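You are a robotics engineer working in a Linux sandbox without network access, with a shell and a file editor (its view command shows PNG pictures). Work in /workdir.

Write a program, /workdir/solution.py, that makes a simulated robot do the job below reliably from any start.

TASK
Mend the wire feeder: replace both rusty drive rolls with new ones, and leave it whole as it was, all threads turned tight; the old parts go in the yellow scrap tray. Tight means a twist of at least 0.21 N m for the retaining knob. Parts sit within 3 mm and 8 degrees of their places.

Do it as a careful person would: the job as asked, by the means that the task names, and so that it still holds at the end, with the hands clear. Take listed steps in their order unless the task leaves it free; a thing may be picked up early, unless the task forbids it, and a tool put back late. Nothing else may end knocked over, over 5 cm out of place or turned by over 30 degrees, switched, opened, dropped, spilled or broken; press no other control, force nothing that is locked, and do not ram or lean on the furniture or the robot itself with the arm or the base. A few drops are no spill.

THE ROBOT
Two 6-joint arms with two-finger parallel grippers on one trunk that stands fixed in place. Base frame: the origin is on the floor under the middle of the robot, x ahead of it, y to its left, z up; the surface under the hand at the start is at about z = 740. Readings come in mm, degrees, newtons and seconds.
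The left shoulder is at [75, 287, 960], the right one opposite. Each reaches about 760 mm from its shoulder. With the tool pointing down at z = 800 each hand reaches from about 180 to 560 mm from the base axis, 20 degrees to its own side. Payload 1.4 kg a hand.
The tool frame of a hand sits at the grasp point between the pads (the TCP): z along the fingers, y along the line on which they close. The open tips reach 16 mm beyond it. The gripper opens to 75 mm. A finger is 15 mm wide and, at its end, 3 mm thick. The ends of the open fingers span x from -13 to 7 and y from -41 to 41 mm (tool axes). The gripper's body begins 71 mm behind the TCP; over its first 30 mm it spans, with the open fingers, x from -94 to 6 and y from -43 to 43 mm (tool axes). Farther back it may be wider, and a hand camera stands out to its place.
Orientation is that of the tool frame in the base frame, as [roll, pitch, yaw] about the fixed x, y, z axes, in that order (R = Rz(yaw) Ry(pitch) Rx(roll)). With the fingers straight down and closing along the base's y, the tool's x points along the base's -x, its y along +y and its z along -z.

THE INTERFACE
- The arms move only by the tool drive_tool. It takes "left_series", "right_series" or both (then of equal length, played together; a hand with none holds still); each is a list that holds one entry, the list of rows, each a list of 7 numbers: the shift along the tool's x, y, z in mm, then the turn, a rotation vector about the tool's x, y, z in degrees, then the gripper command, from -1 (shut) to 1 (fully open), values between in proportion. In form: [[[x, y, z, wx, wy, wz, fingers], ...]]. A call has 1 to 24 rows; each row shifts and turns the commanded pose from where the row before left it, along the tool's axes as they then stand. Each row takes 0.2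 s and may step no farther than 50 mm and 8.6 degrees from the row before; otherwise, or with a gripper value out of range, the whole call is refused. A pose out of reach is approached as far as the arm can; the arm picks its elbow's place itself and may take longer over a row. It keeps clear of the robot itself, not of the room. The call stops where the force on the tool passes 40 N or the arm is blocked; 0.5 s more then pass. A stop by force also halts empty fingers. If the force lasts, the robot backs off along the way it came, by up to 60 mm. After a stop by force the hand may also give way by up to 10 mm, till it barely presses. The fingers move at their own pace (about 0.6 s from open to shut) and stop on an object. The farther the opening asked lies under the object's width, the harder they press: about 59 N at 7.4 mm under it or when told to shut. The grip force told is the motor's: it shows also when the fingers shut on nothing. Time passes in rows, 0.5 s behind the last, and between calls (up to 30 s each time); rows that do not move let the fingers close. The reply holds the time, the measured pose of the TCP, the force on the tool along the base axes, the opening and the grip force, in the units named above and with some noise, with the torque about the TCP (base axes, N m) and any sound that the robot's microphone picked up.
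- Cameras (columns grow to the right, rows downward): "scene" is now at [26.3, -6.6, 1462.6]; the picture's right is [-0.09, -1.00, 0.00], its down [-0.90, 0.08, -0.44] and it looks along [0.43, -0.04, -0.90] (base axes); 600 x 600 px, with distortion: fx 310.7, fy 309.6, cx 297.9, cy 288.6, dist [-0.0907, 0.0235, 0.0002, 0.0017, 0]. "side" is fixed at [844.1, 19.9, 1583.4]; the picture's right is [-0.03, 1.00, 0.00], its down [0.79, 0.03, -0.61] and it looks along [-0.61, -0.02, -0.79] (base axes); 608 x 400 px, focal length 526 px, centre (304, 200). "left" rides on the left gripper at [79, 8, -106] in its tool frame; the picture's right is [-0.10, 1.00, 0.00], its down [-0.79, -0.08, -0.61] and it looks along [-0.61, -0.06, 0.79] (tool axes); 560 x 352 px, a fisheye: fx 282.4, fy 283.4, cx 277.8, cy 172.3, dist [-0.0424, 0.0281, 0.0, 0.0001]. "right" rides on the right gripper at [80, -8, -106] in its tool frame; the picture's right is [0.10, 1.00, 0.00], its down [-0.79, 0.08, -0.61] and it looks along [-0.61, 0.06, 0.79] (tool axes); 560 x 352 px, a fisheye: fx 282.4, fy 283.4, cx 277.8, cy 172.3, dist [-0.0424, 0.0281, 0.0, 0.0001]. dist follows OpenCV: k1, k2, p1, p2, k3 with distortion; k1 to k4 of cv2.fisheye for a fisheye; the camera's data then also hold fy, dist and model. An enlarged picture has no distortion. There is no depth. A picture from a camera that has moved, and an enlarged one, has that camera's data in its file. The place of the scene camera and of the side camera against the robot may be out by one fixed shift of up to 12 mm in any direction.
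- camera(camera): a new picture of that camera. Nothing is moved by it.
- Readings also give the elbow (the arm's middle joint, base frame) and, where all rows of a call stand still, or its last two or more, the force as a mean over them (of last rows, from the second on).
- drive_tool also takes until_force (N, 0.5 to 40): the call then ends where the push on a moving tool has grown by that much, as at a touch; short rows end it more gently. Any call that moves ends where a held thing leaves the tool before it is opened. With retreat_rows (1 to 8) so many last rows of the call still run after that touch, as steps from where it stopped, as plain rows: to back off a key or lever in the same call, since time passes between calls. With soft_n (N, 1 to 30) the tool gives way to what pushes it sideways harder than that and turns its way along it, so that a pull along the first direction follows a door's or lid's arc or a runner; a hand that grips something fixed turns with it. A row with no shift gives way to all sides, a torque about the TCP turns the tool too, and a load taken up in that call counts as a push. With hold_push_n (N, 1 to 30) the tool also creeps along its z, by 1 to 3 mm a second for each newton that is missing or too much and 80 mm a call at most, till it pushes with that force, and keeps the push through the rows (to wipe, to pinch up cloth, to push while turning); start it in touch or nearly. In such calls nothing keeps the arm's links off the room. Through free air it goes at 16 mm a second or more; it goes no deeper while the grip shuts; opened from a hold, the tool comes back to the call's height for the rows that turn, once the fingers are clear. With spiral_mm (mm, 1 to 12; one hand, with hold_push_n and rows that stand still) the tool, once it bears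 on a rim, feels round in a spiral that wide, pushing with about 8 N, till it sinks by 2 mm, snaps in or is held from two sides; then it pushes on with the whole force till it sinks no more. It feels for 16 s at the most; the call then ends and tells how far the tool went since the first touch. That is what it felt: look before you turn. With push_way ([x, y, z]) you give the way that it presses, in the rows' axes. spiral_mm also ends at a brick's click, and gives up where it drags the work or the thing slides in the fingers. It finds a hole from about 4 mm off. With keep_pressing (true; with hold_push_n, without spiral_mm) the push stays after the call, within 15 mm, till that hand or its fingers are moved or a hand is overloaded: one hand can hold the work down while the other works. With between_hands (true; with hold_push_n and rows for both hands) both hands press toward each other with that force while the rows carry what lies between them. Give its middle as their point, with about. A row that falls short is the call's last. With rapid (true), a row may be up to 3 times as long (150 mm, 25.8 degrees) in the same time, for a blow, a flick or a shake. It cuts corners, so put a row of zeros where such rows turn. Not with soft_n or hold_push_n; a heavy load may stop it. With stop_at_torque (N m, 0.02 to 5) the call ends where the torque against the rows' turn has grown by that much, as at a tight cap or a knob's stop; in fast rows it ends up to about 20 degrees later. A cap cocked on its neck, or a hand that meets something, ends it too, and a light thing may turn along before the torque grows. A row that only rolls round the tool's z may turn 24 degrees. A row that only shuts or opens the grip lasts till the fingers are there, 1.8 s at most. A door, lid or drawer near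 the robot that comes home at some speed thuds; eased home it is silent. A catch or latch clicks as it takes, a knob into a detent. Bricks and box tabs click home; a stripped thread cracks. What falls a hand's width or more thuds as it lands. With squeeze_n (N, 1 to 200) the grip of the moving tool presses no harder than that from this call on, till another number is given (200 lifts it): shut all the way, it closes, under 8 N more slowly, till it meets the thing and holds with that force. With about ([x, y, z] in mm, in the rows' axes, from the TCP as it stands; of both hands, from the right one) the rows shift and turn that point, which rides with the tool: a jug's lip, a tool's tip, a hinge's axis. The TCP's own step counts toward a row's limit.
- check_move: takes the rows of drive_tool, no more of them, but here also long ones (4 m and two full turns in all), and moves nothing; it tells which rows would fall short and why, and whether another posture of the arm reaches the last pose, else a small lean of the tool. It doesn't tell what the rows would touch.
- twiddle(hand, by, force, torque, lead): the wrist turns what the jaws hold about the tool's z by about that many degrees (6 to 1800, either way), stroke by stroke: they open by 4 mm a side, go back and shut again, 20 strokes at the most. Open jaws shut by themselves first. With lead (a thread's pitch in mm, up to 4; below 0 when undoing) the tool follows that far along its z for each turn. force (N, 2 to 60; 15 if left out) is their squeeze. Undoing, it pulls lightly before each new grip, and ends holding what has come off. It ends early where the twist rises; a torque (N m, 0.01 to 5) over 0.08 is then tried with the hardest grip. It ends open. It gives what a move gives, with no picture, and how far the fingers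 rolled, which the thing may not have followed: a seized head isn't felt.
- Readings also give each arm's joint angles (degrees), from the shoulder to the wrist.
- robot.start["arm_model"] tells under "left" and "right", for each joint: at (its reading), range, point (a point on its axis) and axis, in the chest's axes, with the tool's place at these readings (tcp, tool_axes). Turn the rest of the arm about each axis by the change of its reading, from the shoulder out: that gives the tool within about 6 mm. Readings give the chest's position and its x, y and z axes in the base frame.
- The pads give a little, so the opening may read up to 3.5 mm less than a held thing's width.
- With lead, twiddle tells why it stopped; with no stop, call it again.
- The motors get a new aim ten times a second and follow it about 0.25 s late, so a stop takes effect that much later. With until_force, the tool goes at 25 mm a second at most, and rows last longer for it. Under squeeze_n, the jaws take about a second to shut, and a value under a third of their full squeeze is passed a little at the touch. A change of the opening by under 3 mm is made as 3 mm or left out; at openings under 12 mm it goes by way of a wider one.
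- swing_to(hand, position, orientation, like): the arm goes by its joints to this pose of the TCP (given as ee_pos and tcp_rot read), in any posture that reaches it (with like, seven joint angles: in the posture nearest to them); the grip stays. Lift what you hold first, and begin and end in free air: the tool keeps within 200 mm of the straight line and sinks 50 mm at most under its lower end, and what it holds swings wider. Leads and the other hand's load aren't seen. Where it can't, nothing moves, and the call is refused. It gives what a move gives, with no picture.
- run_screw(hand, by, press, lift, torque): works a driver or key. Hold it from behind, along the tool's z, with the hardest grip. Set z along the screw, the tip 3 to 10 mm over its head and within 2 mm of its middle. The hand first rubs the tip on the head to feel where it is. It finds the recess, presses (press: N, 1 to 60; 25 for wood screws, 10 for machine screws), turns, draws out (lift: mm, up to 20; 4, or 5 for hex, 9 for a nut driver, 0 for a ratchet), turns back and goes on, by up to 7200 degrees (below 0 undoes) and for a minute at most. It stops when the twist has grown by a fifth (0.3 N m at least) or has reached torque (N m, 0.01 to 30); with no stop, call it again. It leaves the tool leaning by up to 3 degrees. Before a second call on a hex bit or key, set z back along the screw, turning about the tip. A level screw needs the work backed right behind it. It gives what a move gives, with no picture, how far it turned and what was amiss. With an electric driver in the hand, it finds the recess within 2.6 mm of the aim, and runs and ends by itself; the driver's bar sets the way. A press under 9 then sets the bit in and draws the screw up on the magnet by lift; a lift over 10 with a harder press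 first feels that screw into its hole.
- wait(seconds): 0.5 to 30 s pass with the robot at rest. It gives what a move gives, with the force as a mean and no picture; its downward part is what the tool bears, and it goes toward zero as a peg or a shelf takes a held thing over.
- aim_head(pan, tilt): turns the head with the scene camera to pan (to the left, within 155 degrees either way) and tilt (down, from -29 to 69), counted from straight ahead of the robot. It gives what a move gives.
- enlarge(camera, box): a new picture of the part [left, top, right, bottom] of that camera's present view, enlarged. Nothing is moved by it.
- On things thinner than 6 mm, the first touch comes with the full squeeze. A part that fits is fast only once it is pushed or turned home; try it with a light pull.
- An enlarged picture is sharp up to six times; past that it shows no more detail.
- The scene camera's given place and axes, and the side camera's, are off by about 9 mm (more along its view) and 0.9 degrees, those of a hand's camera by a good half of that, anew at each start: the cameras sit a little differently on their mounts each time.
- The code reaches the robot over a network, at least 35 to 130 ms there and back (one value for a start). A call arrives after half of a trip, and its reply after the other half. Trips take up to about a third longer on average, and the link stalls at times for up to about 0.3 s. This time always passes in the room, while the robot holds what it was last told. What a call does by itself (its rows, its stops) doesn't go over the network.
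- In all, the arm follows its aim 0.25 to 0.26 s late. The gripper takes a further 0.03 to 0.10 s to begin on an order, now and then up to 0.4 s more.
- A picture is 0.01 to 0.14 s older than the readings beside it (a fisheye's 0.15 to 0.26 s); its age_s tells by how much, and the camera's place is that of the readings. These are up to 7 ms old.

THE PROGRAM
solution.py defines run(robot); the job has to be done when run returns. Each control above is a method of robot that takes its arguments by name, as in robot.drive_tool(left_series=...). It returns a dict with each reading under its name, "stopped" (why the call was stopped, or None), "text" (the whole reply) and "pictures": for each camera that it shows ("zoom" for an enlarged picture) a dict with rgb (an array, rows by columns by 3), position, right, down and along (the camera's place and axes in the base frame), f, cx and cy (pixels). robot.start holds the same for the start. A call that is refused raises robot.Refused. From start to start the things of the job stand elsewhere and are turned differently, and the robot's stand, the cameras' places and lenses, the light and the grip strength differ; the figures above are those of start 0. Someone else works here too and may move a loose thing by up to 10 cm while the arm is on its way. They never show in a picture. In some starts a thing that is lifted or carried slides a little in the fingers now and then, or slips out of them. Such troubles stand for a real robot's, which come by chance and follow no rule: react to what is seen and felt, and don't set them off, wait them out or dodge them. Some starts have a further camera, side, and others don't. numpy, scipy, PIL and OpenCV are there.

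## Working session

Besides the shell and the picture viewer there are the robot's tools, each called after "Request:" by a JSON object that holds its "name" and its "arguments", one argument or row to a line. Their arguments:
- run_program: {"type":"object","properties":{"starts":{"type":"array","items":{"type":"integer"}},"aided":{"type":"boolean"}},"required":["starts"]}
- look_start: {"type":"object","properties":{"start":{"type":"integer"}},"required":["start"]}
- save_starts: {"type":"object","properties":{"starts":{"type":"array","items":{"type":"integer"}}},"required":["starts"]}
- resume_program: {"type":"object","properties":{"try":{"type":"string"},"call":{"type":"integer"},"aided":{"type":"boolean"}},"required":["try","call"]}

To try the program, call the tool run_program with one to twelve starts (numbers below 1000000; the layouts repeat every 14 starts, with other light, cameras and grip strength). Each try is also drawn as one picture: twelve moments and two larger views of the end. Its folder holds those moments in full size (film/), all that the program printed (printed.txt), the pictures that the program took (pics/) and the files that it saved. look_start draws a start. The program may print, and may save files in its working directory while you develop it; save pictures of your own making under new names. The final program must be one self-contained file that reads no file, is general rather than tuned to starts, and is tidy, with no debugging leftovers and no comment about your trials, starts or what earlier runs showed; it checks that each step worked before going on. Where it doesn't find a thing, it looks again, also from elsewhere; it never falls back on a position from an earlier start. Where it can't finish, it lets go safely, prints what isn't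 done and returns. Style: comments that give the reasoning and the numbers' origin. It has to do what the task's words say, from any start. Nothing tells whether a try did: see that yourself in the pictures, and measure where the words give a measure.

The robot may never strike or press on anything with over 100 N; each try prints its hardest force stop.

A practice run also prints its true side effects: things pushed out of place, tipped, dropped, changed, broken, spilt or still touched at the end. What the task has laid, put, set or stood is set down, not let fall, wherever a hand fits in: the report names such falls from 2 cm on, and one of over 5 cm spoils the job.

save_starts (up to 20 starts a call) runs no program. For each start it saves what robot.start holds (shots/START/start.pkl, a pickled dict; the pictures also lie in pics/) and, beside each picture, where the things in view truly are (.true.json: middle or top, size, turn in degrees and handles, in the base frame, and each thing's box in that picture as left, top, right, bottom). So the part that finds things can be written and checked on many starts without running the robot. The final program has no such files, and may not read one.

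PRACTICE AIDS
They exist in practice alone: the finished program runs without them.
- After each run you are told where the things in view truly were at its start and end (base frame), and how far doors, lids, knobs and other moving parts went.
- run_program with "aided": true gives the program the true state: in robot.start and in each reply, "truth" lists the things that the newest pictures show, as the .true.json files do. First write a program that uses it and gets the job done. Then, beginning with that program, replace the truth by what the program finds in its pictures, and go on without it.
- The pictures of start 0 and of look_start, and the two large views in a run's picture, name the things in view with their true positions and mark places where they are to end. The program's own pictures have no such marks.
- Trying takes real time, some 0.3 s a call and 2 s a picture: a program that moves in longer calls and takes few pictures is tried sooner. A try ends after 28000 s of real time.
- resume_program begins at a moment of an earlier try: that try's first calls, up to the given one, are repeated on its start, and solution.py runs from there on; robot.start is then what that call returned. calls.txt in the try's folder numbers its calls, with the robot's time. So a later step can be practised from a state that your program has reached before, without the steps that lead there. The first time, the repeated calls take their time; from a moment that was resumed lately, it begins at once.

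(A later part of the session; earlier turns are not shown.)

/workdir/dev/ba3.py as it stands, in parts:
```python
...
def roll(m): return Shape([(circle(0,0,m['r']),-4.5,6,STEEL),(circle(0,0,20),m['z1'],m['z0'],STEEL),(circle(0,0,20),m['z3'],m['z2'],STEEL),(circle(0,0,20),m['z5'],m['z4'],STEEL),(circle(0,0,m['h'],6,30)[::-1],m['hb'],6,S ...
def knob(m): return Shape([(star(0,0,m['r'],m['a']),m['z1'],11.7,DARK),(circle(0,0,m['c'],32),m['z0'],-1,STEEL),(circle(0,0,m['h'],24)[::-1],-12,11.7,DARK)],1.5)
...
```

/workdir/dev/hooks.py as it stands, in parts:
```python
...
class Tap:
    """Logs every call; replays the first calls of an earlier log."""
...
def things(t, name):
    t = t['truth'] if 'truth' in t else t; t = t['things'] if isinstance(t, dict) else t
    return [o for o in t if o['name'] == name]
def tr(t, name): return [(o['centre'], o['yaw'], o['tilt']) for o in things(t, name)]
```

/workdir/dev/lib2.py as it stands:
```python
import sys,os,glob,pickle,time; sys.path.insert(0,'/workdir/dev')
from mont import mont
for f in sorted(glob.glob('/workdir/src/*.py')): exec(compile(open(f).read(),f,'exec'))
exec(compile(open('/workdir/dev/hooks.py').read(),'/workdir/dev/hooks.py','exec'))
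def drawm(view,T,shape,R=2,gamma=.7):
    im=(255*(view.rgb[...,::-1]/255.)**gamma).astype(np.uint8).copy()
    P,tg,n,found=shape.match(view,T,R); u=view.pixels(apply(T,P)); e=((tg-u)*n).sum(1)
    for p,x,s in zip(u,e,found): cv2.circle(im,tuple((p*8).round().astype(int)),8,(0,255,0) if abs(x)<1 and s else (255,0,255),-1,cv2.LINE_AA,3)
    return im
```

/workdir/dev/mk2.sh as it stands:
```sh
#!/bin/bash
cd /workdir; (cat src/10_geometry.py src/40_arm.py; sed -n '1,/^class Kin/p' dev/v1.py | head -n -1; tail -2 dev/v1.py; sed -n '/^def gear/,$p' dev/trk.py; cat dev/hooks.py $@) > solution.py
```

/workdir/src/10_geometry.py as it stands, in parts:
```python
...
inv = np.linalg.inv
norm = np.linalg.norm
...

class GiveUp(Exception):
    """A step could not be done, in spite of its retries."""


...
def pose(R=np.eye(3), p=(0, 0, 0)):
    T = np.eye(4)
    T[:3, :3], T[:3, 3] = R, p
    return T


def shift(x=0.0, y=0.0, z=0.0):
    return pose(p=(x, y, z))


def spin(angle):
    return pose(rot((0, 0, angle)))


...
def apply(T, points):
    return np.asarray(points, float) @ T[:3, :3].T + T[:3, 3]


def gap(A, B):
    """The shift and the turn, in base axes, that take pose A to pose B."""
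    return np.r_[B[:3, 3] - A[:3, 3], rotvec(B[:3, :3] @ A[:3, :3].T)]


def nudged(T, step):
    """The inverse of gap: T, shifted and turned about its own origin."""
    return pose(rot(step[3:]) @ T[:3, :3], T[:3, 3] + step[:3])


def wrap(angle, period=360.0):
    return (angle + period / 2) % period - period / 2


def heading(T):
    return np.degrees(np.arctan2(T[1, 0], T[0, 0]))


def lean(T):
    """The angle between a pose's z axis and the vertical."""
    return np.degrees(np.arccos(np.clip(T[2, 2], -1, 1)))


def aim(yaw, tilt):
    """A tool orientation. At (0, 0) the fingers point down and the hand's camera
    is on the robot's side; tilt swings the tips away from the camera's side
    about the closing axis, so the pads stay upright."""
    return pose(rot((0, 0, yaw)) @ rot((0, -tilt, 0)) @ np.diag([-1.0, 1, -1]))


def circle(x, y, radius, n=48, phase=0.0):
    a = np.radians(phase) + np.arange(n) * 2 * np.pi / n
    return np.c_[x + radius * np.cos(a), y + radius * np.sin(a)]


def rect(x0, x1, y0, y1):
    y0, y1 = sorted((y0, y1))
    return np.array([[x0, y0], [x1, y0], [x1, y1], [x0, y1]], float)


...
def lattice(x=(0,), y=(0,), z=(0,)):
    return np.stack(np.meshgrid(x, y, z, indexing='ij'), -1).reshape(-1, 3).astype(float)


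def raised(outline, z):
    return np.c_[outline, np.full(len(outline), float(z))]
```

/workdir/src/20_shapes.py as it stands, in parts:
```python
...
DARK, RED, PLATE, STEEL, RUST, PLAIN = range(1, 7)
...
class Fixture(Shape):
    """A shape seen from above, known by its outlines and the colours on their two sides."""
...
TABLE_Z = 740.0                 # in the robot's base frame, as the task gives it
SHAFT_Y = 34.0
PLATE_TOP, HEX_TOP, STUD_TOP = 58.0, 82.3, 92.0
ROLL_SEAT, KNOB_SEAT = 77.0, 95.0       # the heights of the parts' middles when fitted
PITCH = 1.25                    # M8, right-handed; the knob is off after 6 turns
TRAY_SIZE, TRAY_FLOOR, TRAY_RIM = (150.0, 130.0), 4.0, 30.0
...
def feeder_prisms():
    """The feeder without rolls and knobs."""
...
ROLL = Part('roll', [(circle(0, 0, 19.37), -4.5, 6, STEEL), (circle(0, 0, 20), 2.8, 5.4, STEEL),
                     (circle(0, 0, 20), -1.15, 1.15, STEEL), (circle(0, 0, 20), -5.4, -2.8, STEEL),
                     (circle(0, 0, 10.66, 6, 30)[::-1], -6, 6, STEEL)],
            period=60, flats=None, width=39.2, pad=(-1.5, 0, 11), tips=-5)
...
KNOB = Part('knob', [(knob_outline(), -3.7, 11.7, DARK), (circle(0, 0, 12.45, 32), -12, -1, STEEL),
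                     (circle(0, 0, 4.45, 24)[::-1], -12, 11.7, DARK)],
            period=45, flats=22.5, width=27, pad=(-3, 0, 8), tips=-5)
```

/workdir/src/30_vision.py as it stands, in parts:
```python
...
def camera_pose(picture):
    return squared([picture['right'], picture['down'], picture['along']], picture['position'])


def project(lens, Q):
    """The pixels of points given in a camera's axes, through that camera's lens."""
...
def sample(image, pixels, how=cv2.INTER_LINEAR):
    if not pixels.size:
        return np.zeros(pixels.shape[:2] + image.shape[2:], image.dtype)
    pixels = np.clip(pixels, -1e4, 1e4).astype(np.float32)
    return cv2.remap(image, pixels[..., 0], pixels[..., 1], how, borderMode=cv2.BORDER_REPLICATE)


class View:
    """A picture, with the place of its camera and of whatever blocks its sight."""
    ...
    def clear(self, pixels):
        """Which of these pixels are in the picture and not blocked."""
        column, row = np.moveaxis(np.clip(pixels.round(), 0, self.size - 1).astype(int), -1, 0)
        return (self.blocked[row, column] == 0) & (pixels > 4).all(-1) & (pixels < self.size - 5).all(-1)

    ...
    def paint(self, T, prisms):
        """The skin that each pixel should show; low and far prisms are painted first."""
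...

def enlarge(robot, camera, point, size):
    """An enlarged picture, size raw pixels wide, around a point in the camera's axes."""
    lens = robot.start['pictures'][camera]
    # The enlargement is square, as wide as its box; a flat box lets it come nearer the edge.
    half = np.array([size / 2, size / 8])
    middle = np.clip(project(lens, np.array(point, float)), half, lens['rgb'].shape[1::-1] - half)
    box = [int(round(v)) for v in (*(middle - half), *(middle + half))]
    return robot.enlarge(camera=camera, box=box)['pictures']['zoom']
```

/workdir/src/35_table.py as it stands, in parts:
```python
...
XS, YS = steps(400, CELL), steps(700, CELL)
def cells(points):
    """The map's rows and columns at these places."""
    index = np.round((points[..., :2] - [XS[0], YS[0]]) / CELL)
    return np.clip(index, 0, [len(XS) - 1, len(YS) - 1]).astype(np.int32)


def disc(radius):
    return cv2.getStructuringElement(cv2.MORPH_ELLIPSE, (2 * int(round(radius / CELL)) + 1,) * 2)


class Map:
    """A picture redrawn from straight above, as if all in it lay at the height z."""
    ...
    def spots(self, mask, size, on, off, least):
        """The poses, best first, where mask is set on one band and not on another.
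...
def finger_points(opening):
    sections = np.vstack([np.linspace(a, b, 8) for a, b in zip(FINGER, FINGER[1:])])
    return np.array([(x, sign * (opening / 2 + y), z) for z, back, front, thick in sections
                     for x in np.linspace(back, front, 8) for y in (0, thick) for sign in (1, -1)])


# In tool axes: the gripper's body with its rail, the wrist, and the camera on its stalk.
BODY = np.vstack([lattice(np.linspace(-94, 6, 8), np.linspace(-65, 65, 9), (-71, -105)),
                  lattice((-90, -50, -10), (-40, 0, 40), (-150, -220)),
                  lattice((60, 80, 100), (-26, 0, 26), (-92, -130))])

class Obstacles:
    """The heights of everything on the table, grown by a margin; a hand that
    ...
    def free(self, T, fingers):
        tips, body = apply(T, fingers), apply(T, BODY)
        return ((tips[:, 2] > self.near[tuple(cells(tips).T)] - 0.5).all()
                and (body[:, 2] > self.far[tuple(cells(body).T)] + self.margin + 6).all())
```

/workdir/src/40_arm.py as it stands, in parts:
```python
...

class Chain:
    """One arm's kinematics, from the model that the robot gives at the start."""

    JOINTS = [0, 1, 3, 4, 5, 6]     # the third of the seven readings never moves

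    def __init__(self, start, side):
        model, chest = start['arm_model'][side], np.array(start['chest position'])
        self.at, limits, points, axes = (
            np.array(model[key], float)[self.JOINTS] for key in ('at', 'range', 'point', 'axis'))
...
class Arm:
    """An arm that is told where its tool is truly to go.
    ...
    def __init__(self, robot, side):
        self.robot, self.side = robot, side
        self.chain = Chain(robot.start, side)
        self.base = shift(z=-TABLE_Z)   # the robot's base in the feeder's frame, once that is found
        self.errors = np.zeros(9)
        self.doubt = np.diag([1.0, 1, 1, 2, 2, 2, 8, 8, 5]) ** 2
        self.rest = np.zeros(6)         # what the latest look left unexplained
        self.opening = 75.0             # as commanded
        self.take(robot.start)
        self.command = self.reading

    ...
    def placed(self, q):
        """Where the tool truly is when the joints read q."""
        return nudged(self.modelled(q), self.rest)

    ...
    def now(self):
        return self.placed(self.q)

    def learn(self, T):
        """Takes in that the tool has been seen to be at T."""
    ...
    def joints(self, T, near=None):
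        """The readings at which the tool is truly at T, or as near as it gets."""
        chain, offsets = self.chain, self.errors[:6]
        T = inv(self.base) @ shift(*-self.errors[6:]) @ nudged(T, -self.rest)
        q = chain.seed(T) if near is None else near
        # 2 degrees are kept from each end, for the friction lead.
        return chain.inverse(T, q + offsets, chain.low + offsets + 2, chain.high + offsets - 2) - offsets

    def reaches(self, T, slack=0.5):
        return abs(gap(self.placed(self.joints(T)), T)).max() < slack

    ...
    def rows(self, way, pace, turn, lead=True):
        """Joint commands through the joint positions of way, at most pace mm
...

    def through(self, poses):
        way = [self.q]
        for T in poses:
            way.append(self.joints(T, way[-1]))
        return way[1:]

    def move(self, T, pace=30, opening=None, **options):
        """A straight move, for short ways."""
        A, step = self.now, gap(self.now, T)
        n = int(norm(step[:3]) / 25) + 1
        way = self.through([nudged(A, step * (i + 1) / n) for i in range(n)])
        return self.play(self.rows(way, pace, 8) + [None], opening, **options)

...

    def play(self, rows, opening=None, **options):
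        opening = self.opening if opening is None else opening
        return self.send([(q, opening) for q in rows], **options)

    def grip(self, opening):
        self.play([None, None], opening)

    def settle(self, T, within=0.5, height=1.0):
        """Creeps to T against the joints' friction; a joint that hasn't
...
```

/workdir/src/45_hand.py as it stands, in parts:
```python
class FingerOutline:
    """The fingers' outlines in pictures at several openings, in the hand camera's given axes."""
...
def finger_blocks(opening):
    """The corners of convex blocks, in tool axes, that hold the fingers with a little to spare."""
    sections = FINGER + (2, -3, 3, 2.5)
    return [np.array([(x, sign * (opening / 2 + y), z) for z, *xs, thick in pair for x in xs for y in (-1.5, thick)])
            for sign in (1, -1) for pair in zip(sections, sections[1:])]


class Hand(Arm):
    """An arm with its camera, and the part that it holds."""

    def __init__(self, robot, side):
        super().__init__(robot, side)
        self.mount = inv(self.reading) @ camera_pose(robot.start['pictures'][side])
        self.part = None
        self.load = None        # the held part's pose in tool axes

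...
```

View /workdir/pics/v.png

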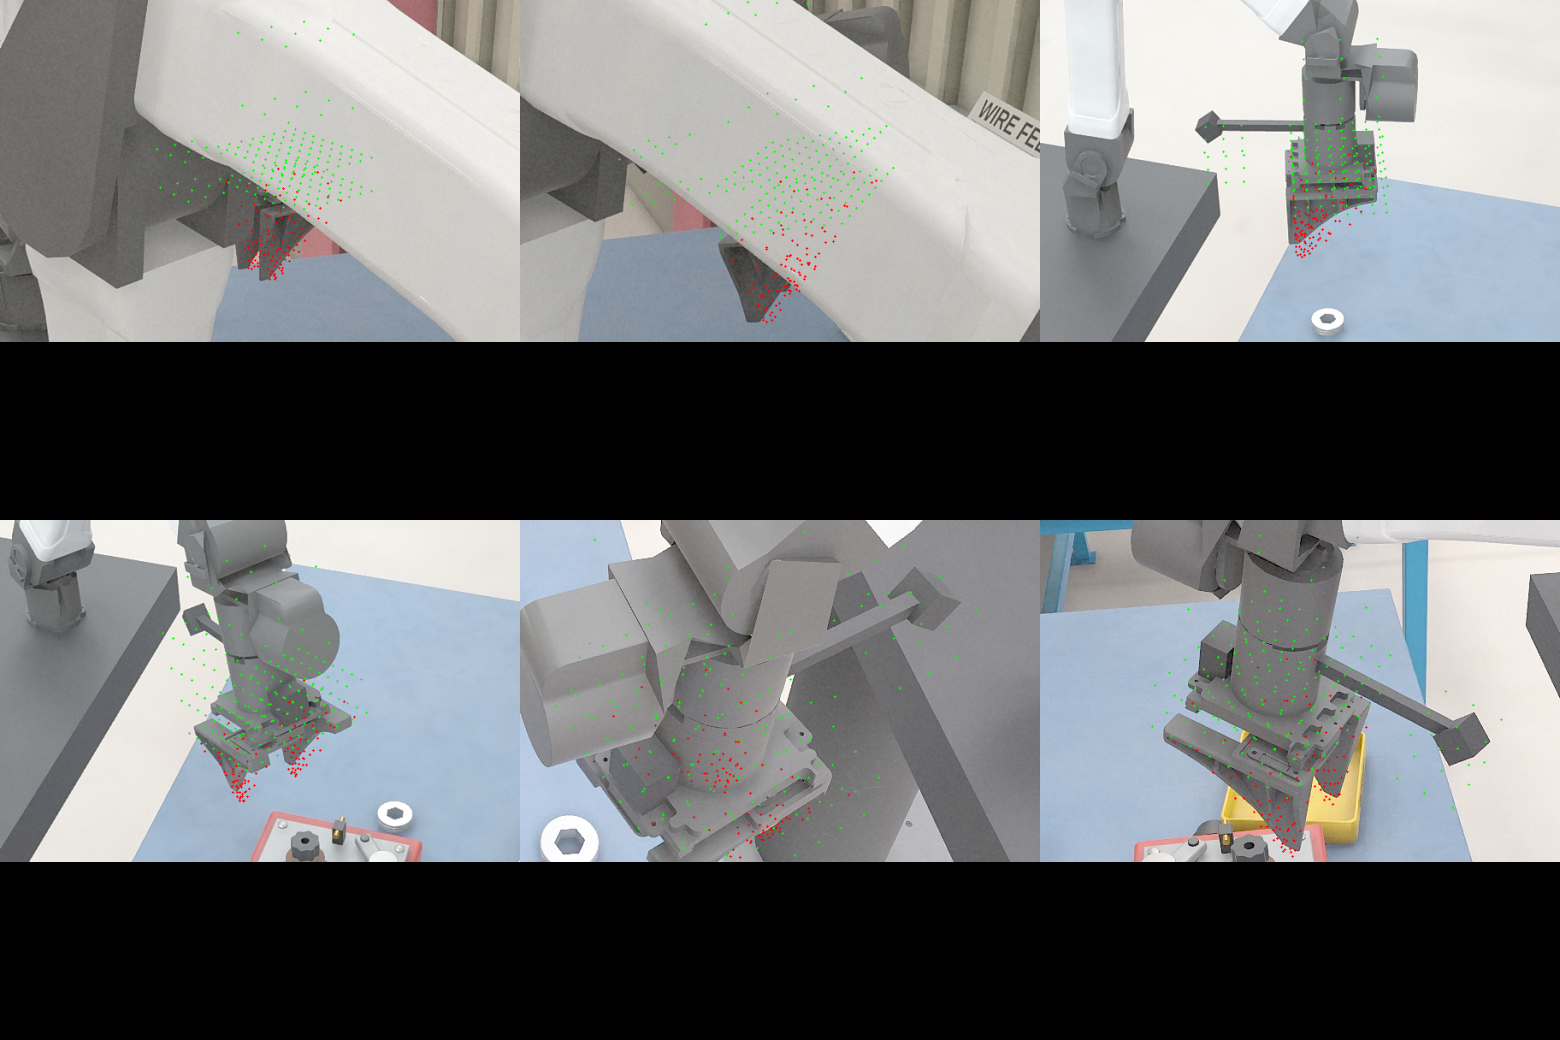

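```bash
cd /workdir; python3 - <<'EOF'
s=open('src/35_table.py').read()
s=s.replace("np.linspace(-65, 65, 9)","np.linspace(-70, 70, 9)").replace("lattice((60, 80, 100), (-26, 0, 26), (-92, -130))","lattice((72, 100), (-22, 0, 22), (-98, -128))")
open('src/35_table.py','w').write(s)

s=open('src/10_geometry.py').read()
s=s.replace('''def aim(yaw, tilt):''','''def upright(T):
    return shift(*T[:3, 3]) @ spin(heading(T))


def line(A, B):
    """Poses at most 25 mm apart on the straight way from A to B."""
    step = gap(A, B)
    n = int(norm(step[:3]) / 25) + 1
    return [nudged(A, step * (i + 1) / n) for i in range(n)]


def aim(yaw, tilt):''')
s=s.replace('''class GiveUp(Exception):
    """A step could not be done, in spite of its retries."""''','''class Setback(Exception):
    """A step didn't work out; the job takes stock and goes on from what it then sees."""''')
open('src/10_geometry.py','w').write(s)

s=open('src/30_vision.py').read()
s=s[:s.index("def enlarge(")]+'''class Eye:
    """A camera. Its place, like all that it finds, is in the feeder's frame."""

    def __init__(self, robot, name):
        self.robot, self.name, self.lens = robot, name, robot.start['pictures'][name]

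    def blockers(self):
        """Convex blocks, in the camera's axes, that are in its way."""
        return []

    def enlarge(self, point, size):
        """An enlarged picture, size raw pixels wide, around a point in the camera's axes."""
        # The enlargement is square, as wide as its box; a flat box lets it come nearer the edge.
        half = np.array([size / 2, size / 8])
        middle = np.clip(project(self.lens, np.array(point, float)), half, self.lens['rgb'].shape[1::-1] - half)
        box = [int(round(v)) for v in (*(middle - half), *(middle + half))]
        return self.robot.enlarge(camera=self.name, box=box)['pictures']['zoom']

    def look(self, point=None, radius=None):
        """The whole picture, or an enlargement that holds a ball around a point."""
        if point is None:
            picture = self.robot.camera(camera=self.name)['pictures'][self.name]
        else:
            point = apply(inv(self.place), point)
            picture = self.enlarge(point, np.clip(2 * radius / norm(point) * self.lens['f'], 95, 280))
        return View(picture, self.place, self.blockers())

    def find(self, part, near, span):
        """The pose of a part that stands within span mm of near, or None."""
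        view = self.look(near[:3, 3], part.radius + span + 10)
        step = max(0.8, span / 14)
        guesses = [near @ spin(turn) for turn in steps(part.period / 2, 7.5)]
        shifts = lattice(steps(span, step), steps(span, step), steps(min(span, 8), 3 * step))
        T, share = search(view, part, guesses, shifts, step, (5, 5, 5, 1, 1, 10))
        return T if share > 0.5 else None
'''
open('src/30_vision.py','w').write(s)

s=open('src/40_arm.py').read()
a=s.index("    def move(self"); b=s.index("    def play(")
s=s[:a]+'''    def move(self, T, pace=30, opening=None):
        """A straight move, for short ways."""
        return self.play(self.rows(self.through(line(self.now, T)), pace, 8) + [None], opening)

    def travel(self, T, opening=None):
        """A long way: up to the travel height, across by the joints, and down to T."""
        A, B = (shift(z=max(0, TRAVEL_Z - P[2, 3])) @ P for P in (self.now, T))
        up = self.through(line(self.now, A))
        down = self.through([T] + line(T, B), self.joints(T))[::-1]
        across = []
        for share in np.linspace(0, 1, int(abs(down[0] - up[-1]).max() / 15) + 2)[1:-1]:
            q = up[-1] + share * (down[0] - up[-1])
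            P = self.placed(q)
            # Evenly moved joints would let the tool sag on the way.
            across.append(self.joints(shift(z=A[2, 3] + share * (B[2, 3] - A[2, 3]) - P[2, 3]) @ P, q))
        if not self.play(self.rows(up + across + down, 35, 8) + [None], opening):
            raise Setback(f'the {self.side} hand was stopped on its way')

    def station(self, x, y, z, yaw):
        """A pose in the robot's base frame, given for the left arm and mirrored for the right."""
        sign = 1 if self.side == 'left' else -1
        return self.base @ shift(x, sign * y, z) @ aim(sign * yaw, 0)

    def withdraw(self):
        """Goes out to its own side, clear of the other arm and of the scene camera's view."""
        T = self.station(200, 540, 960, 50)
        if norm(gap(self.now, T)[:3]) > 60:
            self.travel(T)

    def bearing(self, T):
        """The yaw at which the wrist is midway in its range at this place."""
        x, y = T[:2, 3] - apply(self.base, self.chain.points[0])[:2]
        return np.degrees(np.arctan2(y, x))

'''+s[b:]
s=s.replace('''    def through(self, poses):
        way = [self.q]
''','''    def through(self, poses, q=None):
        way = [self.q if q is None else q]
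''')
s=s.replace('''class Chain:''','''# The tool's height on long ways: a held knob then passes 18 mm over a fitted one.
TRAVEL_Z = 145.0


class Chain:''')
s=s.replace("self.doubt = np.diag([1.0, 1, 1, 2, 2, 2, 8, 8, 5]) ** 2","self.doubt = np.diag([1.0, 1, 1, 2, 2, 2, 12, 12, 5]) ** 2")
open('src/40_arm.py','w').write(s)

s=open('src/45_hand.py').read()
s=s[:s.index("class Hand(")]+'''class Hand(Arm, Eye):
    """An arm with its camera, and the thing that it holds."""

    def __init__(self, robot, side):
        Arm.__init__(self, robot, side)
        Eye.__init__(self, robot, side)
        self.mount = inv(self.reading) @ camera_pose(self.lens)
        self.held = None
        self.load = None        # the held thing's pose in tool axes

    @property
    def place(self):
        return self.now @ self.mount

    def blockers(self):
        blocks = finger_blocks(self.width)
        if self.held:
            blocks.append(apply(self.load, self.held.part.hull * 1.15))
        return [apply(inv(self.mount), block) for block in blocks]

    def calibrate(self):
        """Finds how the camera sits on its mount, from the fingers at two openings."""
        views = []
        for opening in (68, 36):
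            self.play([None] * 3, opening)
            views.append((View(self.enlarge((0, 0.14, 1), 200), None), self.width))
        # The task gives about 5 mm and 0.5 degrees, more along the view.
        T, share = fit(views[0][0], FingerOutline(views, inv(self.mount)), np.eye(4),
                       (45, 40, 30, 20, 15, 10, 8, 6, 4, 3, 2, 2), (4, 4, 7, .35, .35, .35))
        if share > 0.75:
            self.mount = self.mount @ inv(T)
        return share > 0.75

    def fix(self, feeder, span=0):
        """Finds the hand's true pose from a look at the feeder; it may be span mm out."""
        view = self.look((0, np.clip(self.now[1, 3], -SHAFT_Y, SHAFT_Y), 65), 130)
        T, share = fit(view, feeder, inv(view.place), (8, 6, 4, 3, 2, 2), (20, 20, 20, 5, 5, 5))
        seen = view.place @ T
        if share < 0.7 or span:
            span = max(span, 12)
            guesses = [spin(yaw) for yaw in steps(span / 5, 2)]
            shifts = lattice(steps(span, 3), steps(span, 3), steps(span / 2, 6))
            seen, share = search(view, feeder, guesses, shifts, 4, (20, 20, 20, 5, 5, 5))
        if share > 0.6:
            self.learn(inv(seen) @ self.now)
        return share > 0.6

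    def measure(self):
        """Finds how the held thing sits. Between the pads it can slide, and turn about
        the closing axis and about its own."""
        part = self.held.part
        view = View(self.look(apply(self.now, self.load[:3, 3]), part.radius + 14).lens, self.mount)
        for span, pitch, step in ((4, 5, 0.7), (14, 45, 1.2)):
            turns = steps(part.period / 2 if part.flats is None else 0, 7.5)
            guesses = [nudged(self.load @ spin(turn), np.array([0, 0, 0, 0, angle, 0]))
                       for angle in steps(pitch, 5) for turn in turns]
            T, share = search(view, part, guesses, lattice(x=steps(span, step), z=steps(span, step)),
                              step, (3, 3, 3, 3, 3, 10))
            if share > 0.52:
                self.load = T
                return True
        return False

    @property
    def carried(self):
        """The held thing's pose."""
        return self.now @ self.load

    def tool_for(self, T):
        """The tool's pose that puts the held thing at T."""
        return T @ inv(self.load)

    def clasp(self, thing, T):
        """Shuts on a thing that stands at T, with the full squeeze."""
        self.held, self.load = thing, inv(self.now) @ T
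        self.grip(thing.part.width - 8)
        self.check()

    def check(self):
        """Fingers that have closed further than the thing is wide have lost it."""
        if abs(self.width - self.held.part.width) > 3.5:
            raise Setback(f'the {self.held.name} is not in the {self.side} hand')

    def release(self):
        """Takes the push off, opens and rises clear."""
        thing, T = self.held, self.now
        self.play(self.rows([self.q], 30, 8, lead=False) + [None])
        self.grip(thing.part.width + OPEN)
        self.held = None
        self.move(shift(z=HOVER) @ T, 15)
'''
s='''OPEN = 12.0         # how much wider than a part the fingers go round it
HOVER = 35.0        # how far above its place a hand stops to look at a part


'''+s
open('src/45_hand.py','w').write(s)
EOF
cat > src/50_bench.py <<'EOF'
# ---------------------------------------------------------------- what stands where

def seat(side, z):
    """A place on the left (1) or right (-1) shaft. At this heading a roll fits the hexagon."""
    return shift(0, side * SHAFT_Y, z)


def shaft_at(T):
    """The shaft that a pose is on, or 0."""
    return int(np.sign(T[1, 3])) if norm([T[0, 3], abs(T[1, 3]) - SHAFT_Y]) < 8 else 0


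def over_feeder(T):
    return -61 < T[0, 3] < 102 and abs(T[1, 3]) < 122


class Thing:
    """A knob (DARK), a rusty roll (RUST) or a new one (STEEL)."""

    def __init__(self, skin, T):
        self.skin, self.pose = skin, T
        self.part = KNOB if skin == DARK else ROLL
        self.name = {DARK: 'knob', RUST: 'rusty roll', STEEL: 'new roll'}[skin]

    def prism(self):
        x, y, z = self.pose[:3, 3]
        if self.skin == RUST:
            return circle(x, y, 19.9), z - 5.5, z + 5.5, RUST
        return circle(x, y, self.part.radius + 0.5, 16), z - self.part.half, z + self.part.half + 1, PLAIN


class Bench:
    """What is known of the table: the feeder's frame, the parts, the tray and the leaflet."""

    def __init__(self, robot):
        self.robot, self.head = robot, Eye(robot, 'scene')
        self.base = self.tray = None
        self.wall = np.zeros((len(XS), len(YS)), bool)
        self.things = [Thing(skin, seat(side, z)) for side in (1, -1)
                       for skin, z in ((RUST, ROLL_SEAT), (DARK, KNOB_SEAT))]

    def feeder(self):
        return Fixture(feeder_prisms() + [thing.prism() for thing in self.things if over_feeder(thing.pose)], 2.5)

    def find_feeder(self):
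        """Finds the feeder by its red rim, then by its edges, and so the places of the
        scene camera and the robot in its frame."""
        frame = shift(-400, 0, -TABLE_Z)    # centres the map on the arms' range
        for pan, tilt in ((0, 62), (0, 50), (25, 58), (-25, 58)):
            self.robot.aim_head(pan=pan, tilt=tilt)
            picture = self.robot.camera(camera='scene')['pictures']['scene']
            self.head.place = frame @ camera_pose(picture)
            top = Map(View(picture, self.head.place), 52)
            for rim in top.spots(top.red, (163, 244), (-9, 0), (-35, -22), 0.3)[:3]:
                # The rim looks the same turned round; its middle is 20.5 mm behind the shafts.
                guesses = [rim @ spin(way + turn) @ shift(-20.5, 0, -52) for way in (0, 180) for turn in (-3, 0, 3)]
                T, share = search(self.head.look(rim[:3, 3], 165), self.feeder(), guesses,
                                  lattice(steps(18, 3), steps(18, 3), steps(30, 15)), 3, (20, 20, 20, .7, .7, 5))
                if share > 0.6:
                    self.head.place = inv(T) @ self.head.place
                    self.base = inv(shift(*T[:2, 3]) @ spin(heading(T))) @ frame
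                    return
        raise Setback('the feeder is not to be seen')

    def find_tray(self, view):
        top = Map(view, TRAY_RIM / 2)
        found = top.spots(top.yellow, TRAY_SIZE, (-25, 0), (10, 22), 0.45)
        return shift(z=-TRAY_RIM / 2) @ found[0] if found else None

    def find_parts(self, eye, view):
        """The parts on the table and in the tray: round spots of their colours that
        prove to have their shape when enlarged."""
        top, found = Map(view, 10), []
        outline = np.zeros_like(top.seen, np.uint8)
        for corners, bottom, height, _ in feeder_prisms():
            shadow = apply(shift(z=0), raised(corners, 0))
            cv2.fillPoly(outline, [cells(shadow)[:, ::-1].copy()], 1)
        for skin, mask, radius in ((RUST, top.brown, 20), (DARK, top.dark, 15), (STEEL, top.odd & ~top.brown, 20)):
            for T in top.spots(mask, radius, (-9, -2), (7, 13), 0.4):
                cell = tuple(cells(T[:3, 3]))
                if top.bulk[cell] or outline[cell] or abs(T[1, 3]) > 600 or T[0, 3] < -200:
                    continue
                if all(norm(gap(T, thing.pose)[:2]) > 20 for thing in found):
                    thing = Thing(skin, None)
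                    floor = TRAY_FLOOR if self.in_tray(T) else 0
                    T = eye.find(thing.part, shift(*T[:2, 3], floor + thing.part.half), 12)
                    if T is not None:
                        thing.pose = shift(*T[:2, 3], floor + thing.part.half) @ spin(heading(T))
                        found.append(thing)
        return found

    def survey(self):
        """Takes stock with the scene camera, while the arms are out of its way."""
        view = self.head.look()
        self.tray = self.find_tray(view)
        # All that is big and not in front of the shafts, but for the feeder, counts as the leaflet.
        top = Map(view, 0)
        hidden = sample(view.paint(inv(view.place), feeder_prisms()), top.pixels, cv2.INTER_NEAREST) > 0
        hidden = cv2.dilate(hidden.astype(np.uint8), disc(8)) > 0
        self.wall = cv2.morphologyEx((top.odd & ~hidden & (XS[:, None] > 0)).astype(np.uint8),
                                     cv2.MORPH_OPEN, disc(32)) > 0
        self.things = [thing for thing in self.things if over_feeder(thing.pose)] + self.find_parts(self.head, view)

    def in_tray(self, T):
        return self.tray is not None and (abs((inv(self.tray) @ T)[:2, 3]) < np.array(TRAY_SIZE) / 2 - 10).all()

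    def obstacles(self, but, margin):
        prisms = feeder_prisms() + [thing.prism() for thing in self.things if thing is not but]
        # The robot's own platform, as measured in the side camera's pictures.
        prisms.append((apply(self.base, raised(rect(-200, 152, -410, 410), 0))[:, :2], 0, 920 - TABLE_Z, PLAIN))
        if self.tray is not None:
            a, b = np.array(TRAY_SIZE) / 2
            for wall in (rect(-a, a, b - 4, b), rect(-a, a, -b, 4 - b), rect(a - 4, a, -b, b), rect(-a, 4 - a, -b, b)):
                prisms.append((apply(self.tray, raised(wall, 0))[:, :2], 0, TRAY_RIM, PLAIN))
        return Obstacles(prisms, self.wall, margin)

    def vacant(self, places, thing):
        """Those places where the thing would touch no other."""
        return [T for T in places if all(
            other is thing or norm(gap(T, other.pose)[:2]) > thing.part.radius + other.part.radius + 4
            for other in self.things)]


# ---------------------------------------------------------------- choosing a grasp

class Plan:
    """A hand and a grasp that take a thing from where it is to one of some goals.

    Tilt 10 comes first: there the last joint stands upright, and turns the tool by
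    itself. More tilt reaches further; less keeps the camera off the robot's platform.
    A knob on its stud also needs room to be turned by sweep either way.
    """

    TILTS = (10, 15, 5, 20, 0, 25, 30, -10, -20)

    def __init__(self, bench, hands, thing, goals):
        self.thing, part = thing, thing.part
        turns = np.arange(0, part.period, 15) if part.flats is None else [part.flats]
        hands = sorted(hands, key=lambda hand: sum(
            norm(T[:2, 3] - apply(hand.base, hand.chain.points[0])[:2]) for T in (thing.pose, *goals[:1])))
        self.fingers = finger_points(part.width + OPEN)
        for margin, self.sweep in ((4, 90), (4, 45), (2, 90), (2, 45)):
            self.room = bench.obstacles(thing, margin)
            for tilt in self.TILTS:
                for self.hand in hands:
                    options = []
                    for turn in turns:
                        self.grasp = part.grasp(turn, tilt)
                        start, strain = self.stance([upright(thing.pose)])
                        if start is not None:
                            goal, more = self.stance(goals)
                            if goal is not None:
                                options.append((strain + more, start, goal, self.grasp))
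                    if options:
                        _, self.start, self.goal, self.grasp = min(options, key=lambda option: option[0])
                        return
        raise Setback(f'no hand can bring the {thing.name} to its place')

    def stance(self, places):
        """The first place at which the grasp is free and in reach, turned in the
        part's symmetry so as to twist the wrist least; and that twist."""
        hand, part = self.hand, self.thing.part
        for T in places:
            sweep = steps(self.sweep, 15) if part is KNOB and shaft_at(T) else [0]
            twists = wrap(np.arange(0, 360, part.period) + heading(T @ self.grasp @ spin(90)) - 90 - hand.bearing(T))
            for k in np.argsort(abs(twists)):
                P = T @ spin(k * part.period)
                tools = [P @ spin(angle) @ self.grasp for angle in sweep]
                if (abs(twists[k]) + sweep[-1] < 115 and all(self.room.free(tool, self.fingers) for tool in tools)
                        and all(hand.reaches(tool) and hand.reaches(shift(z=22) @ tool, 2.5) for tool in tools[::3])):
                    return P, abs(twists[k])
        return None, None
EOF
cat > src/60_job.py <<'EOF'
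# ---------------------------------------------------------------- the job

class Job:

    def __init__(self, robot):
        self.hands = [Hand(robot, side) for side in ('left', 'right')]
        self.bench = Bench(robot)
        self.tight = set()

    def prepare(self):
        """Finds the feeder, and has each hand learn where it truly is against it."""
        for hand in self.hands:
            hand.withdraw()
        self.bench.find_feeder()
        self.bench.survey()
        for hand in self.hands:
            hand.base = self.bench.base
        for hand in self.hands[::-1]:
            for station in ((300, 330, 880, 20), (250, 450, 880, 40), (300, 250, 900, -20)):
                self.go(hand, hand.station(*station))
                if hand.calibrate():
                    break
            else:
                raise Setback(f'the {hand.side} camera does not show its fingers')
            for turn, back in ((0, 60), (-30, 90), (30, 40)):
                self.go(hand, spin(hand.bearing(np.eye(4)) + turn) @ shift(-back, 0, 200) @ aim(0, 15), 60)
                if hand.fix(self.bench.feeder(), 45):
                    break
            else:
                raise Setback(f'the {hand.side} camera does not show the feeder')

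    def go(self, hand, T, opening=None):
        """Only one hand at a time is over the table."""
        for other in self.hands:
            if other is not hand:
                other.withdraw()
        hand.travel(T, opening)

    def fix(self, hand):
        if over_feeder(hand.now) and not hand.fix(self.bench.feeder()):
            raise Setback(f'the {hand.side} camera does not show the feeder')

    def approach(self, thing, goals):
        """Hovers over a thing till it is seen where the plan has it."""
        for _ in range(4):
            plan = Plan(self.bench, self.hands, thing, goals)
            hand = plan.hand
            self.go(hand, shift(z=HOVER) @ plan.start @ plan.grasp, 62)
            self.fix(hand)
            seen = hand.find(thing.part, plan.start, 6 if over_feeder(plan.start) else 20)
            if seen is None:
                raise Setback(f'the {thing.name} is not where it was')
            step = gap(plan.start, seen)
            thing.pose = shift(*seen[:2, 3], thing.pose[2, 3]) @ spin(heading(seen))
            if norm(step[:2]) < 8 and abs(step[5]) < 8:
                plan.start = seen
                return plan
        raise Setback(f'the {thing.name} is seen in a new place each time')

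    def reach_round(self, hand, thing, T):
        hand.move(shift(z=20) @ T, opening=thing.part.width + OPEN)
        hand.settle(shift(z=20) @ T, 1.5, 3)
        hand.move(T, 10)
        hand.settle(T, 1)

    def pick(self, thing, goals):
        plan = self.approach(thing, goals)
        hand, tool = plan.hand, plan.start @ plan.grasp
        self.reach_round(hand, thing, tool)
        self.bench.things.remove(thing)
        hand.clasp(thing, plan.start)
        hand.move(shift(z=HOVER) @ tool, 6)
        hand.check()
        return plan

    def bring(self, hand, T):
        """Carries the held thing to over T, and sees how it now sits in the hand."""
        self.go(hand, hand.tool_for(T))
        hand.check()
        self.fix(hand)
        if not hand.measure():
            raise Setback(f'the {hand.held.name} is not seen in the hand')

    def set_down(self, hand, T):
        thing = hand.held
        self.bring(hand, shift(z=HOVER) @ T)
        hand.move(hand.tool_for(shift(z=8) @ T), 15)
        for depth in (7, 14, 21):
            hand.move(hand.tool_for(shift(z=-depth) @ T), 4)
            hand.check()
            if hand.carried[2, 3] > T[2, 3] - depth + 4:
                break
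        thing.pose = shift(*hand.carried[:2, 3], T[2, 3]) @ spin(heading(hand.carried))
        hand.release()
        self.bench.things.append(thing)

    def arc(self, hand, K, grasp, start, end, low=0.0, high=0.0, turn=25):
        """Rows that take a grasp round the axis of K, from one angle and height to another."""
        shares = np.linspace(0, 1, int(np.ceil(abs(end - start) / (0.91 * turn))) + 1)[1:]
        return hand.rows(hand.through([K @ shift(z=low + (high - low) * share) @ spin(start + (end - start) * share)
                                       @ grasp for share in shares]), 100, turn)

    def take_off(self, knob):
        """Unscrews a knob and stands it on the feeder's plate."""
        side = shaft_at(knob.pose)
        plan = self.approach(knob, self.bench.vacant([shift(-33, s * 72, PLATE_TOP + KNOB.half)
                                                      for s in (side, -side)], knob))
        hand, grasp, sweep = plan.hand, plan.grasp, plan.sweep
        K = seat(side, plan.start[2, 3]) @ spin(heading(plan.start))
        hand.play(self.arc(hand, shift(z=HOVER) @ K, grasp, 0, -sweep), rapid=True)
        self.reach_round(hand, knob, K @ spin(-sweep) @ grasp)
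        hand.held, hand.load, lead = knob, inv(grasp), np.zeros(3)
        for _ in range(int(9 * 180 / sweep)):
            before = hand.carried[2, 3]
            lead += 0.6 * gap(hand.carried, K)[:3]
            hand.play([None] + self.arc(hand, K, grasp, -sweep, sweep, 2, 12), KNOB.width - 8, rapid=True)
            hand.check()
            if hand.carried[2, 3] > before + 3:
                hand.move(shift(z=16) @ hand.now, 8)
                if hand.carried[2, 3] > before + 10:
                    break
            K = shift(z=PITCH * sweep / 180) @ K
            hand.play([None] + self.arc(hand, shift(*lead) @ K, grasp, sweep, -sweep, 2, 0),
                      KNOB.width + OPEN, rapid=True)
        else:
            raise Setback('the knob does not come off')
        self.bench.things.remove(knob)
        self.set_down(hand, plan.goal)

    def tray_places(self, roll):
        if self.bench.tray is None:
            raise Setback('the tray is not to be seen')
        return self.bench.vacant([self.bench.tray @ shift(x, y, TRAY_FLOOR + ROLL.half)
                                  for y in (0, 18, -18) for x in (30, -30, 0)], roll)

    def scrap(self, roll):
        plan = self.pick(roll, self.tray_places(roll))
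        hand = plan.hand
        tool = hand.tool_for(plan.goal)
        self.go(hand, shift(*tool[:2, 3], 160) @ spin(heading(tool @ spin(90)) - 90) @ shift(-60) @ aim(0, 5))
        hand.check()
        self.bench.find_tray(hand.look())
        self.set_down(hand, plan.goal)

    def fit_roll(self, roll, side):
        plan = self.pick(roll, [seat(side, ROLL_SEAT)])
        hand, T = plan.hand, plan.goal
        self.bring(hand, shift(z=HOVER) @ T)
        above = hand.tool_for(shift(z=HEX_TOP + ROLL.half + 3 - ROLL_SEAT) @ T)
        hand.move(above, 10)
        self.fix(hand)
        hand.settle(above, 0.4)
        hand.move(hand.tool_for(shift(z=-6) @ T), 4)
        hand.check()
        if hand.carried[2, 3] > ROLL_SEAT + 2:
            raise Setback('the roll does not go on')
        roll.pose = T
        hand.release()
        self.bench.things.append(roll)
EOF
cat > dev/hooks2.py <<'EOF'

# ---- tracing
LOGF=open('log.txt','w') if not globals().get('OFFLINE') else None
def say(*a):
    print(*a,file=LOGF,flush=True)
def ps(T): return None if T is None else f'{T[:3,3].round(1)} h{heading(T):.1f} l{lean(T):.1f}'
def ts(T): return f'{T[:3,3].round(1)} yaw{wrap(heading(T@spin(90))-90):.0f} t{180-lean(T):.0f}'
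SH=[]
def _wrapf(name):
    f=globals()[name]
    def g(*a,**k):
        r=f(*a,**k); SH.append((name[0],round(r[1],2))); return r
    return g
_fit0=fit; _search0=search
def search(*a,**k):
    n=len(SH); r=_search0(*a,**k); del SH[n:]; SH.append(('s',round(r[1],2))); return r
def fit(*a,**k):
    r=_fit0(*a,**k); SH.append(('f',round(r[1],2))); return r
def stamp(o):
    r=getattr(o,'robot',None) or TAP; return f'[{r.n} {r.__dict__.get("t",0):.0f}s]'
def trace(cls,name,fmt):
    f=getattr(cls,name)
    def g(s,*a,**k):
        SH.clear(); pre=s.now if isinstance(s,Arm) else None; n0=TAP.n
        r=f(s,*a,**k); say(stamp(s),getattr(s,'side',getattr(s,'name',''))[:1],name,fmt(s,r,pre,*a),*( [str(SH)] if SH else []),*([f'({TAP.n-n0} calls)'] if TAP.n-n0>1 else [])); SH.clear(); return r
    setattr(cls,name,g)
def st(s): return f'{ts(s.now)} lag{gap(s.reading,s.command).round(1)} F{s.force} Tz{s.torque[2]} w{s.width}'+(f' held {ps(s.carried)}' if s.held else '')
trace(Hand,'calibrate',lambda s,r,p:r)
trace(Hand,'fix',lambda s,r,p,*a:f'{r} {gap(p,s.now).round(1)}')
trace(Eye,'find',lambda s,r,p,part,near,span:f'{part.name} near {near[:3,3].round()} -> {ps(r)}')
trace(Hand,'measure',lambda s,r,p:f'{r} load {s.load[:3,3].round(1)} carried {ps(s.carried)}')
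trace(Arm,'settle',lambda s,r,p,T,*a:f'{r} {gap(s.now,T).round(1)}')
trace(Arm,'move',lambda s,r,p,T,*a:f'{r} miss{gap(s.now,T)[:3].round(1)} {st(s)}')
trace(Arm,'travel',lambda s,r,p,T,*a:f'{ts(s.now)} miss{gap(s.now,T).round()} w{s.width}')
trace(Arm,'grip',lambda s,r,p,*a:st(s))
trace(Bench,'survey',lambda s,r,p:f'tray {ps(s.tray)} '+'; '.join(f'{t.name} {ps(t.pose)}' for t in s.things))
trace(Bench,'find_feeder',lambda s,r,p:f'feeder at {ps(inv(s.base))}')
trace(Bench,'find_tray',lambda s,r,p,v:ps(r))
trace(Plan,'__init__',lambda s,r,p,*a:f'{s.thing.name} {s.hand.side} m{s.room.margin} sweep{s.sweep} from {ts(s.start@s.grasp)} to {ts(s.goal@s.grasp)}')
_play=Arm.play
def play(s,rows,opening=None,**o):
    r=_play(s,rows,opening,**o)
    if o: say(stamp(s),s.side[0],'play',len(rows),o,r,st(s))
    return r
Arm.play=play
def truth(name=None):
    t=TAP.truth; t=t['things'] if isinstance(t,dict) else t
    return '; '.join(f"{o['name']} {o['centre']} y{o['yaw']} t{o.get('tilt')}" for o in t if 'centre' in o and (name is None or o['name']==name))
EOF
cat > dev/e6.py <<'EOF'
def run(robot):
    global TAP
    TAP=robot=Tap(robot)
    J=Job(robot); J.prepare(); B=J.bench
    of=lambda skin:[t for t in B.things if t.skin==skin]
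    for k in of(DARK): J.take_off(k); say('TRUTH',truth())
    for r in of(RUST): J.scrap(r); say('TRUTH',truth())
    for r,side in zip(of(STEEL),(1,-1)): J.fit_roll(r,side); say('TRUTH',truth())
EOF
cat >> dev/lib2.py <<'EOF'
def traced(tap):
    g=globals(); g['OFFLINE']=True; g['TAP']=tap; exec(compile(open('/workdir/dev/hooks2.py').read(),'/workdir/dev/hooks2.py','exec'),g)
EOF
cat > dev/t16.py <<'EOF'
from lib2 import *
import json
FE=[(395,0),(445,0),(495,0),(445,50),(495,100),(395,50),(445,100),(345,-50),(345,0),(345,100),(395,100),(445,-100),(445,0),(445,-100)]
def ts(T): return f'{wrap(heading(T@spin(90))-90):.0f}'
for s in range(14):
    class R0: start=pickle.load(open(f'../shots/{s}/start.pkl','rb'))
    t=[o for f in glob.glob(f'../shots/{s}/pics/*.true.json') for o in json.load(open(f))['things']]; t=list({(o['name'],str(o.get('centre'))):o for o in t}.values())
    J=Job(R0); B=J.bench; B.base=W=shift(-FE[s][0],-FE[s][1],-740)
    for h in J.hands: h.base=W
    o=tr(t,'yellow scrap tray')[0]; B.tray=W@shift(*o[0][:2],740)@spin(o[1])
    B.wall[XS>140]=True
    B.things+=[Thing(STEEL,W@shift(*o[0])@spin(o[1])) for o in tr(t,'drive roll')]
    of=lambda skin:[t for t in B.things if t.skin==skin]; out=[]; t0=time.time()
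    def do(th,goals):
        try:
            p=Plan(B,J.hands,th,goals); out.append(f'{p.hand.side[0]} t{180-lean(p.grasp):.0f} {ts(p.start@p.grasp)}>{ts(p.goal@p.grasp)}'+(' m2' if p.room.margin<4 else '')+(' s45' if p.sweep<90 else '')); th.pose=p.goal
        except Setback: out.append('FAIL'); th.pose=goals[0]
    for k in of(DARK): do(k,[shift(-33,shaft_at(k.pose)*72,70)])
    for r in of(RUST): do(r,J.tray_places(r))
    for r,g in zip(of(STEEL),(1,-1)): do(r,[seat(g,77)])
    for r,g in zip(of(DARK),(1,-1)): do(r,[seat(g,95)])
    print(s,' | '.join(out),round(time.time()-t0,1))
EOF
cd dev; python3 t16.py
```

```text
0 l t10 -22>-22 | r t10 22>22 | r t10 75>24 | r t10 60>9 | l t10 -26>-30 | r t10 93>45 | l t10 -22>-22 | r t10 22>22 0.2
1 l t10 -22>-22 | r t10 22>22 | r t10 0>-85 | r t10 30>5 | l t10 21>-45 | l t20 -5>15 | l t10 -22>-22 | r t10 22>22 0.2
2 l t10 -22>-22 | r t10 22>22 | r t20 0>19 | r t10 30>-11 | l t30 -82>-45 m2 | l t20 -4>0 | l t10 -22>-22 | r t10 22>22 3.8
3 l t10 -22>-22 | r t10 22>22 | r t20 75>3 | r t10 30>18 | l t10 3>-30 | r t10 154>45 | l t10 -22>-22 | r t10 22>22 3.1
4 l t10 -22>-22 | l t10 -22>22 | l t25 -15>-57 | r t20 30>-12 | l t10 -86>0 | l t10 101>0 | l t10 -22>-22 | l t10 22>-22 6.6
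5 l t10 -22>-22 | r t10 22>22 | r t10 75>16 | r t10 30>31 | FAIL | l t10 -5>-90 | l t10 -22>-22 | r t10 22>22 0.3
6 l t10 -22>-22 | l t10 -22>22 | l t10 -15>-58 | r t15 60>17 | l t10 -40>-45 | FAIL | l t10 -22>-22 | l t10 22>-22 1.5
7 l t10 -68>-68 | r t10 22>22 | r t10 0>-2 | r t10 45>43 | l t10 -91>-75 | l t10 -68>-105 | l t10 -68>-68 | r t10 22>22 0.2
8 l t10 -22>-22 | r t10 22>22 | r t10 75>-11 | r t10 30>4 | FAIL | FAIL | l t10 -22>-22 | r t10 22>22 0.4
9 l t10 -22>-22 | l t10 -22>-112 | r t10 90>67 | r t10 30>67 | l t10 81>-30 | l t10 68>-90 | l t10 -22>-22 | l t10 -112>-22 0.2
10 l t10 -22>-22 | l t10 -22>22 | l t10 -30>-48 | r t10 45>27 | l t10 -95>-15 | l t10 49>0 | l t10 -22>-22 | l t10 22>-22 0.9
11 r t10 22>-22 | r t10 22>22 | r t10 75>-31 | r t10 30>-16 | l t15 -40>-30 | r t15 64>0 | r t10 -22>22 | r t10 22>22 0.6
12 l t10 -22>-22 | r t10 22>22 | r t10 -15>-20 | r t10 15>10 | l t10 -3>-45 | l t10 92>-90 | l t10 -22>-22 | r t10 22>22 0.1
13 r t10 22>-22 | r t10 22>22 | r t10 -15>-13 | r t10 30>-28 | l t15 -17>-60 | r t10 45>30 | r t10 -22>22 | r t10 22>22 0.3
```

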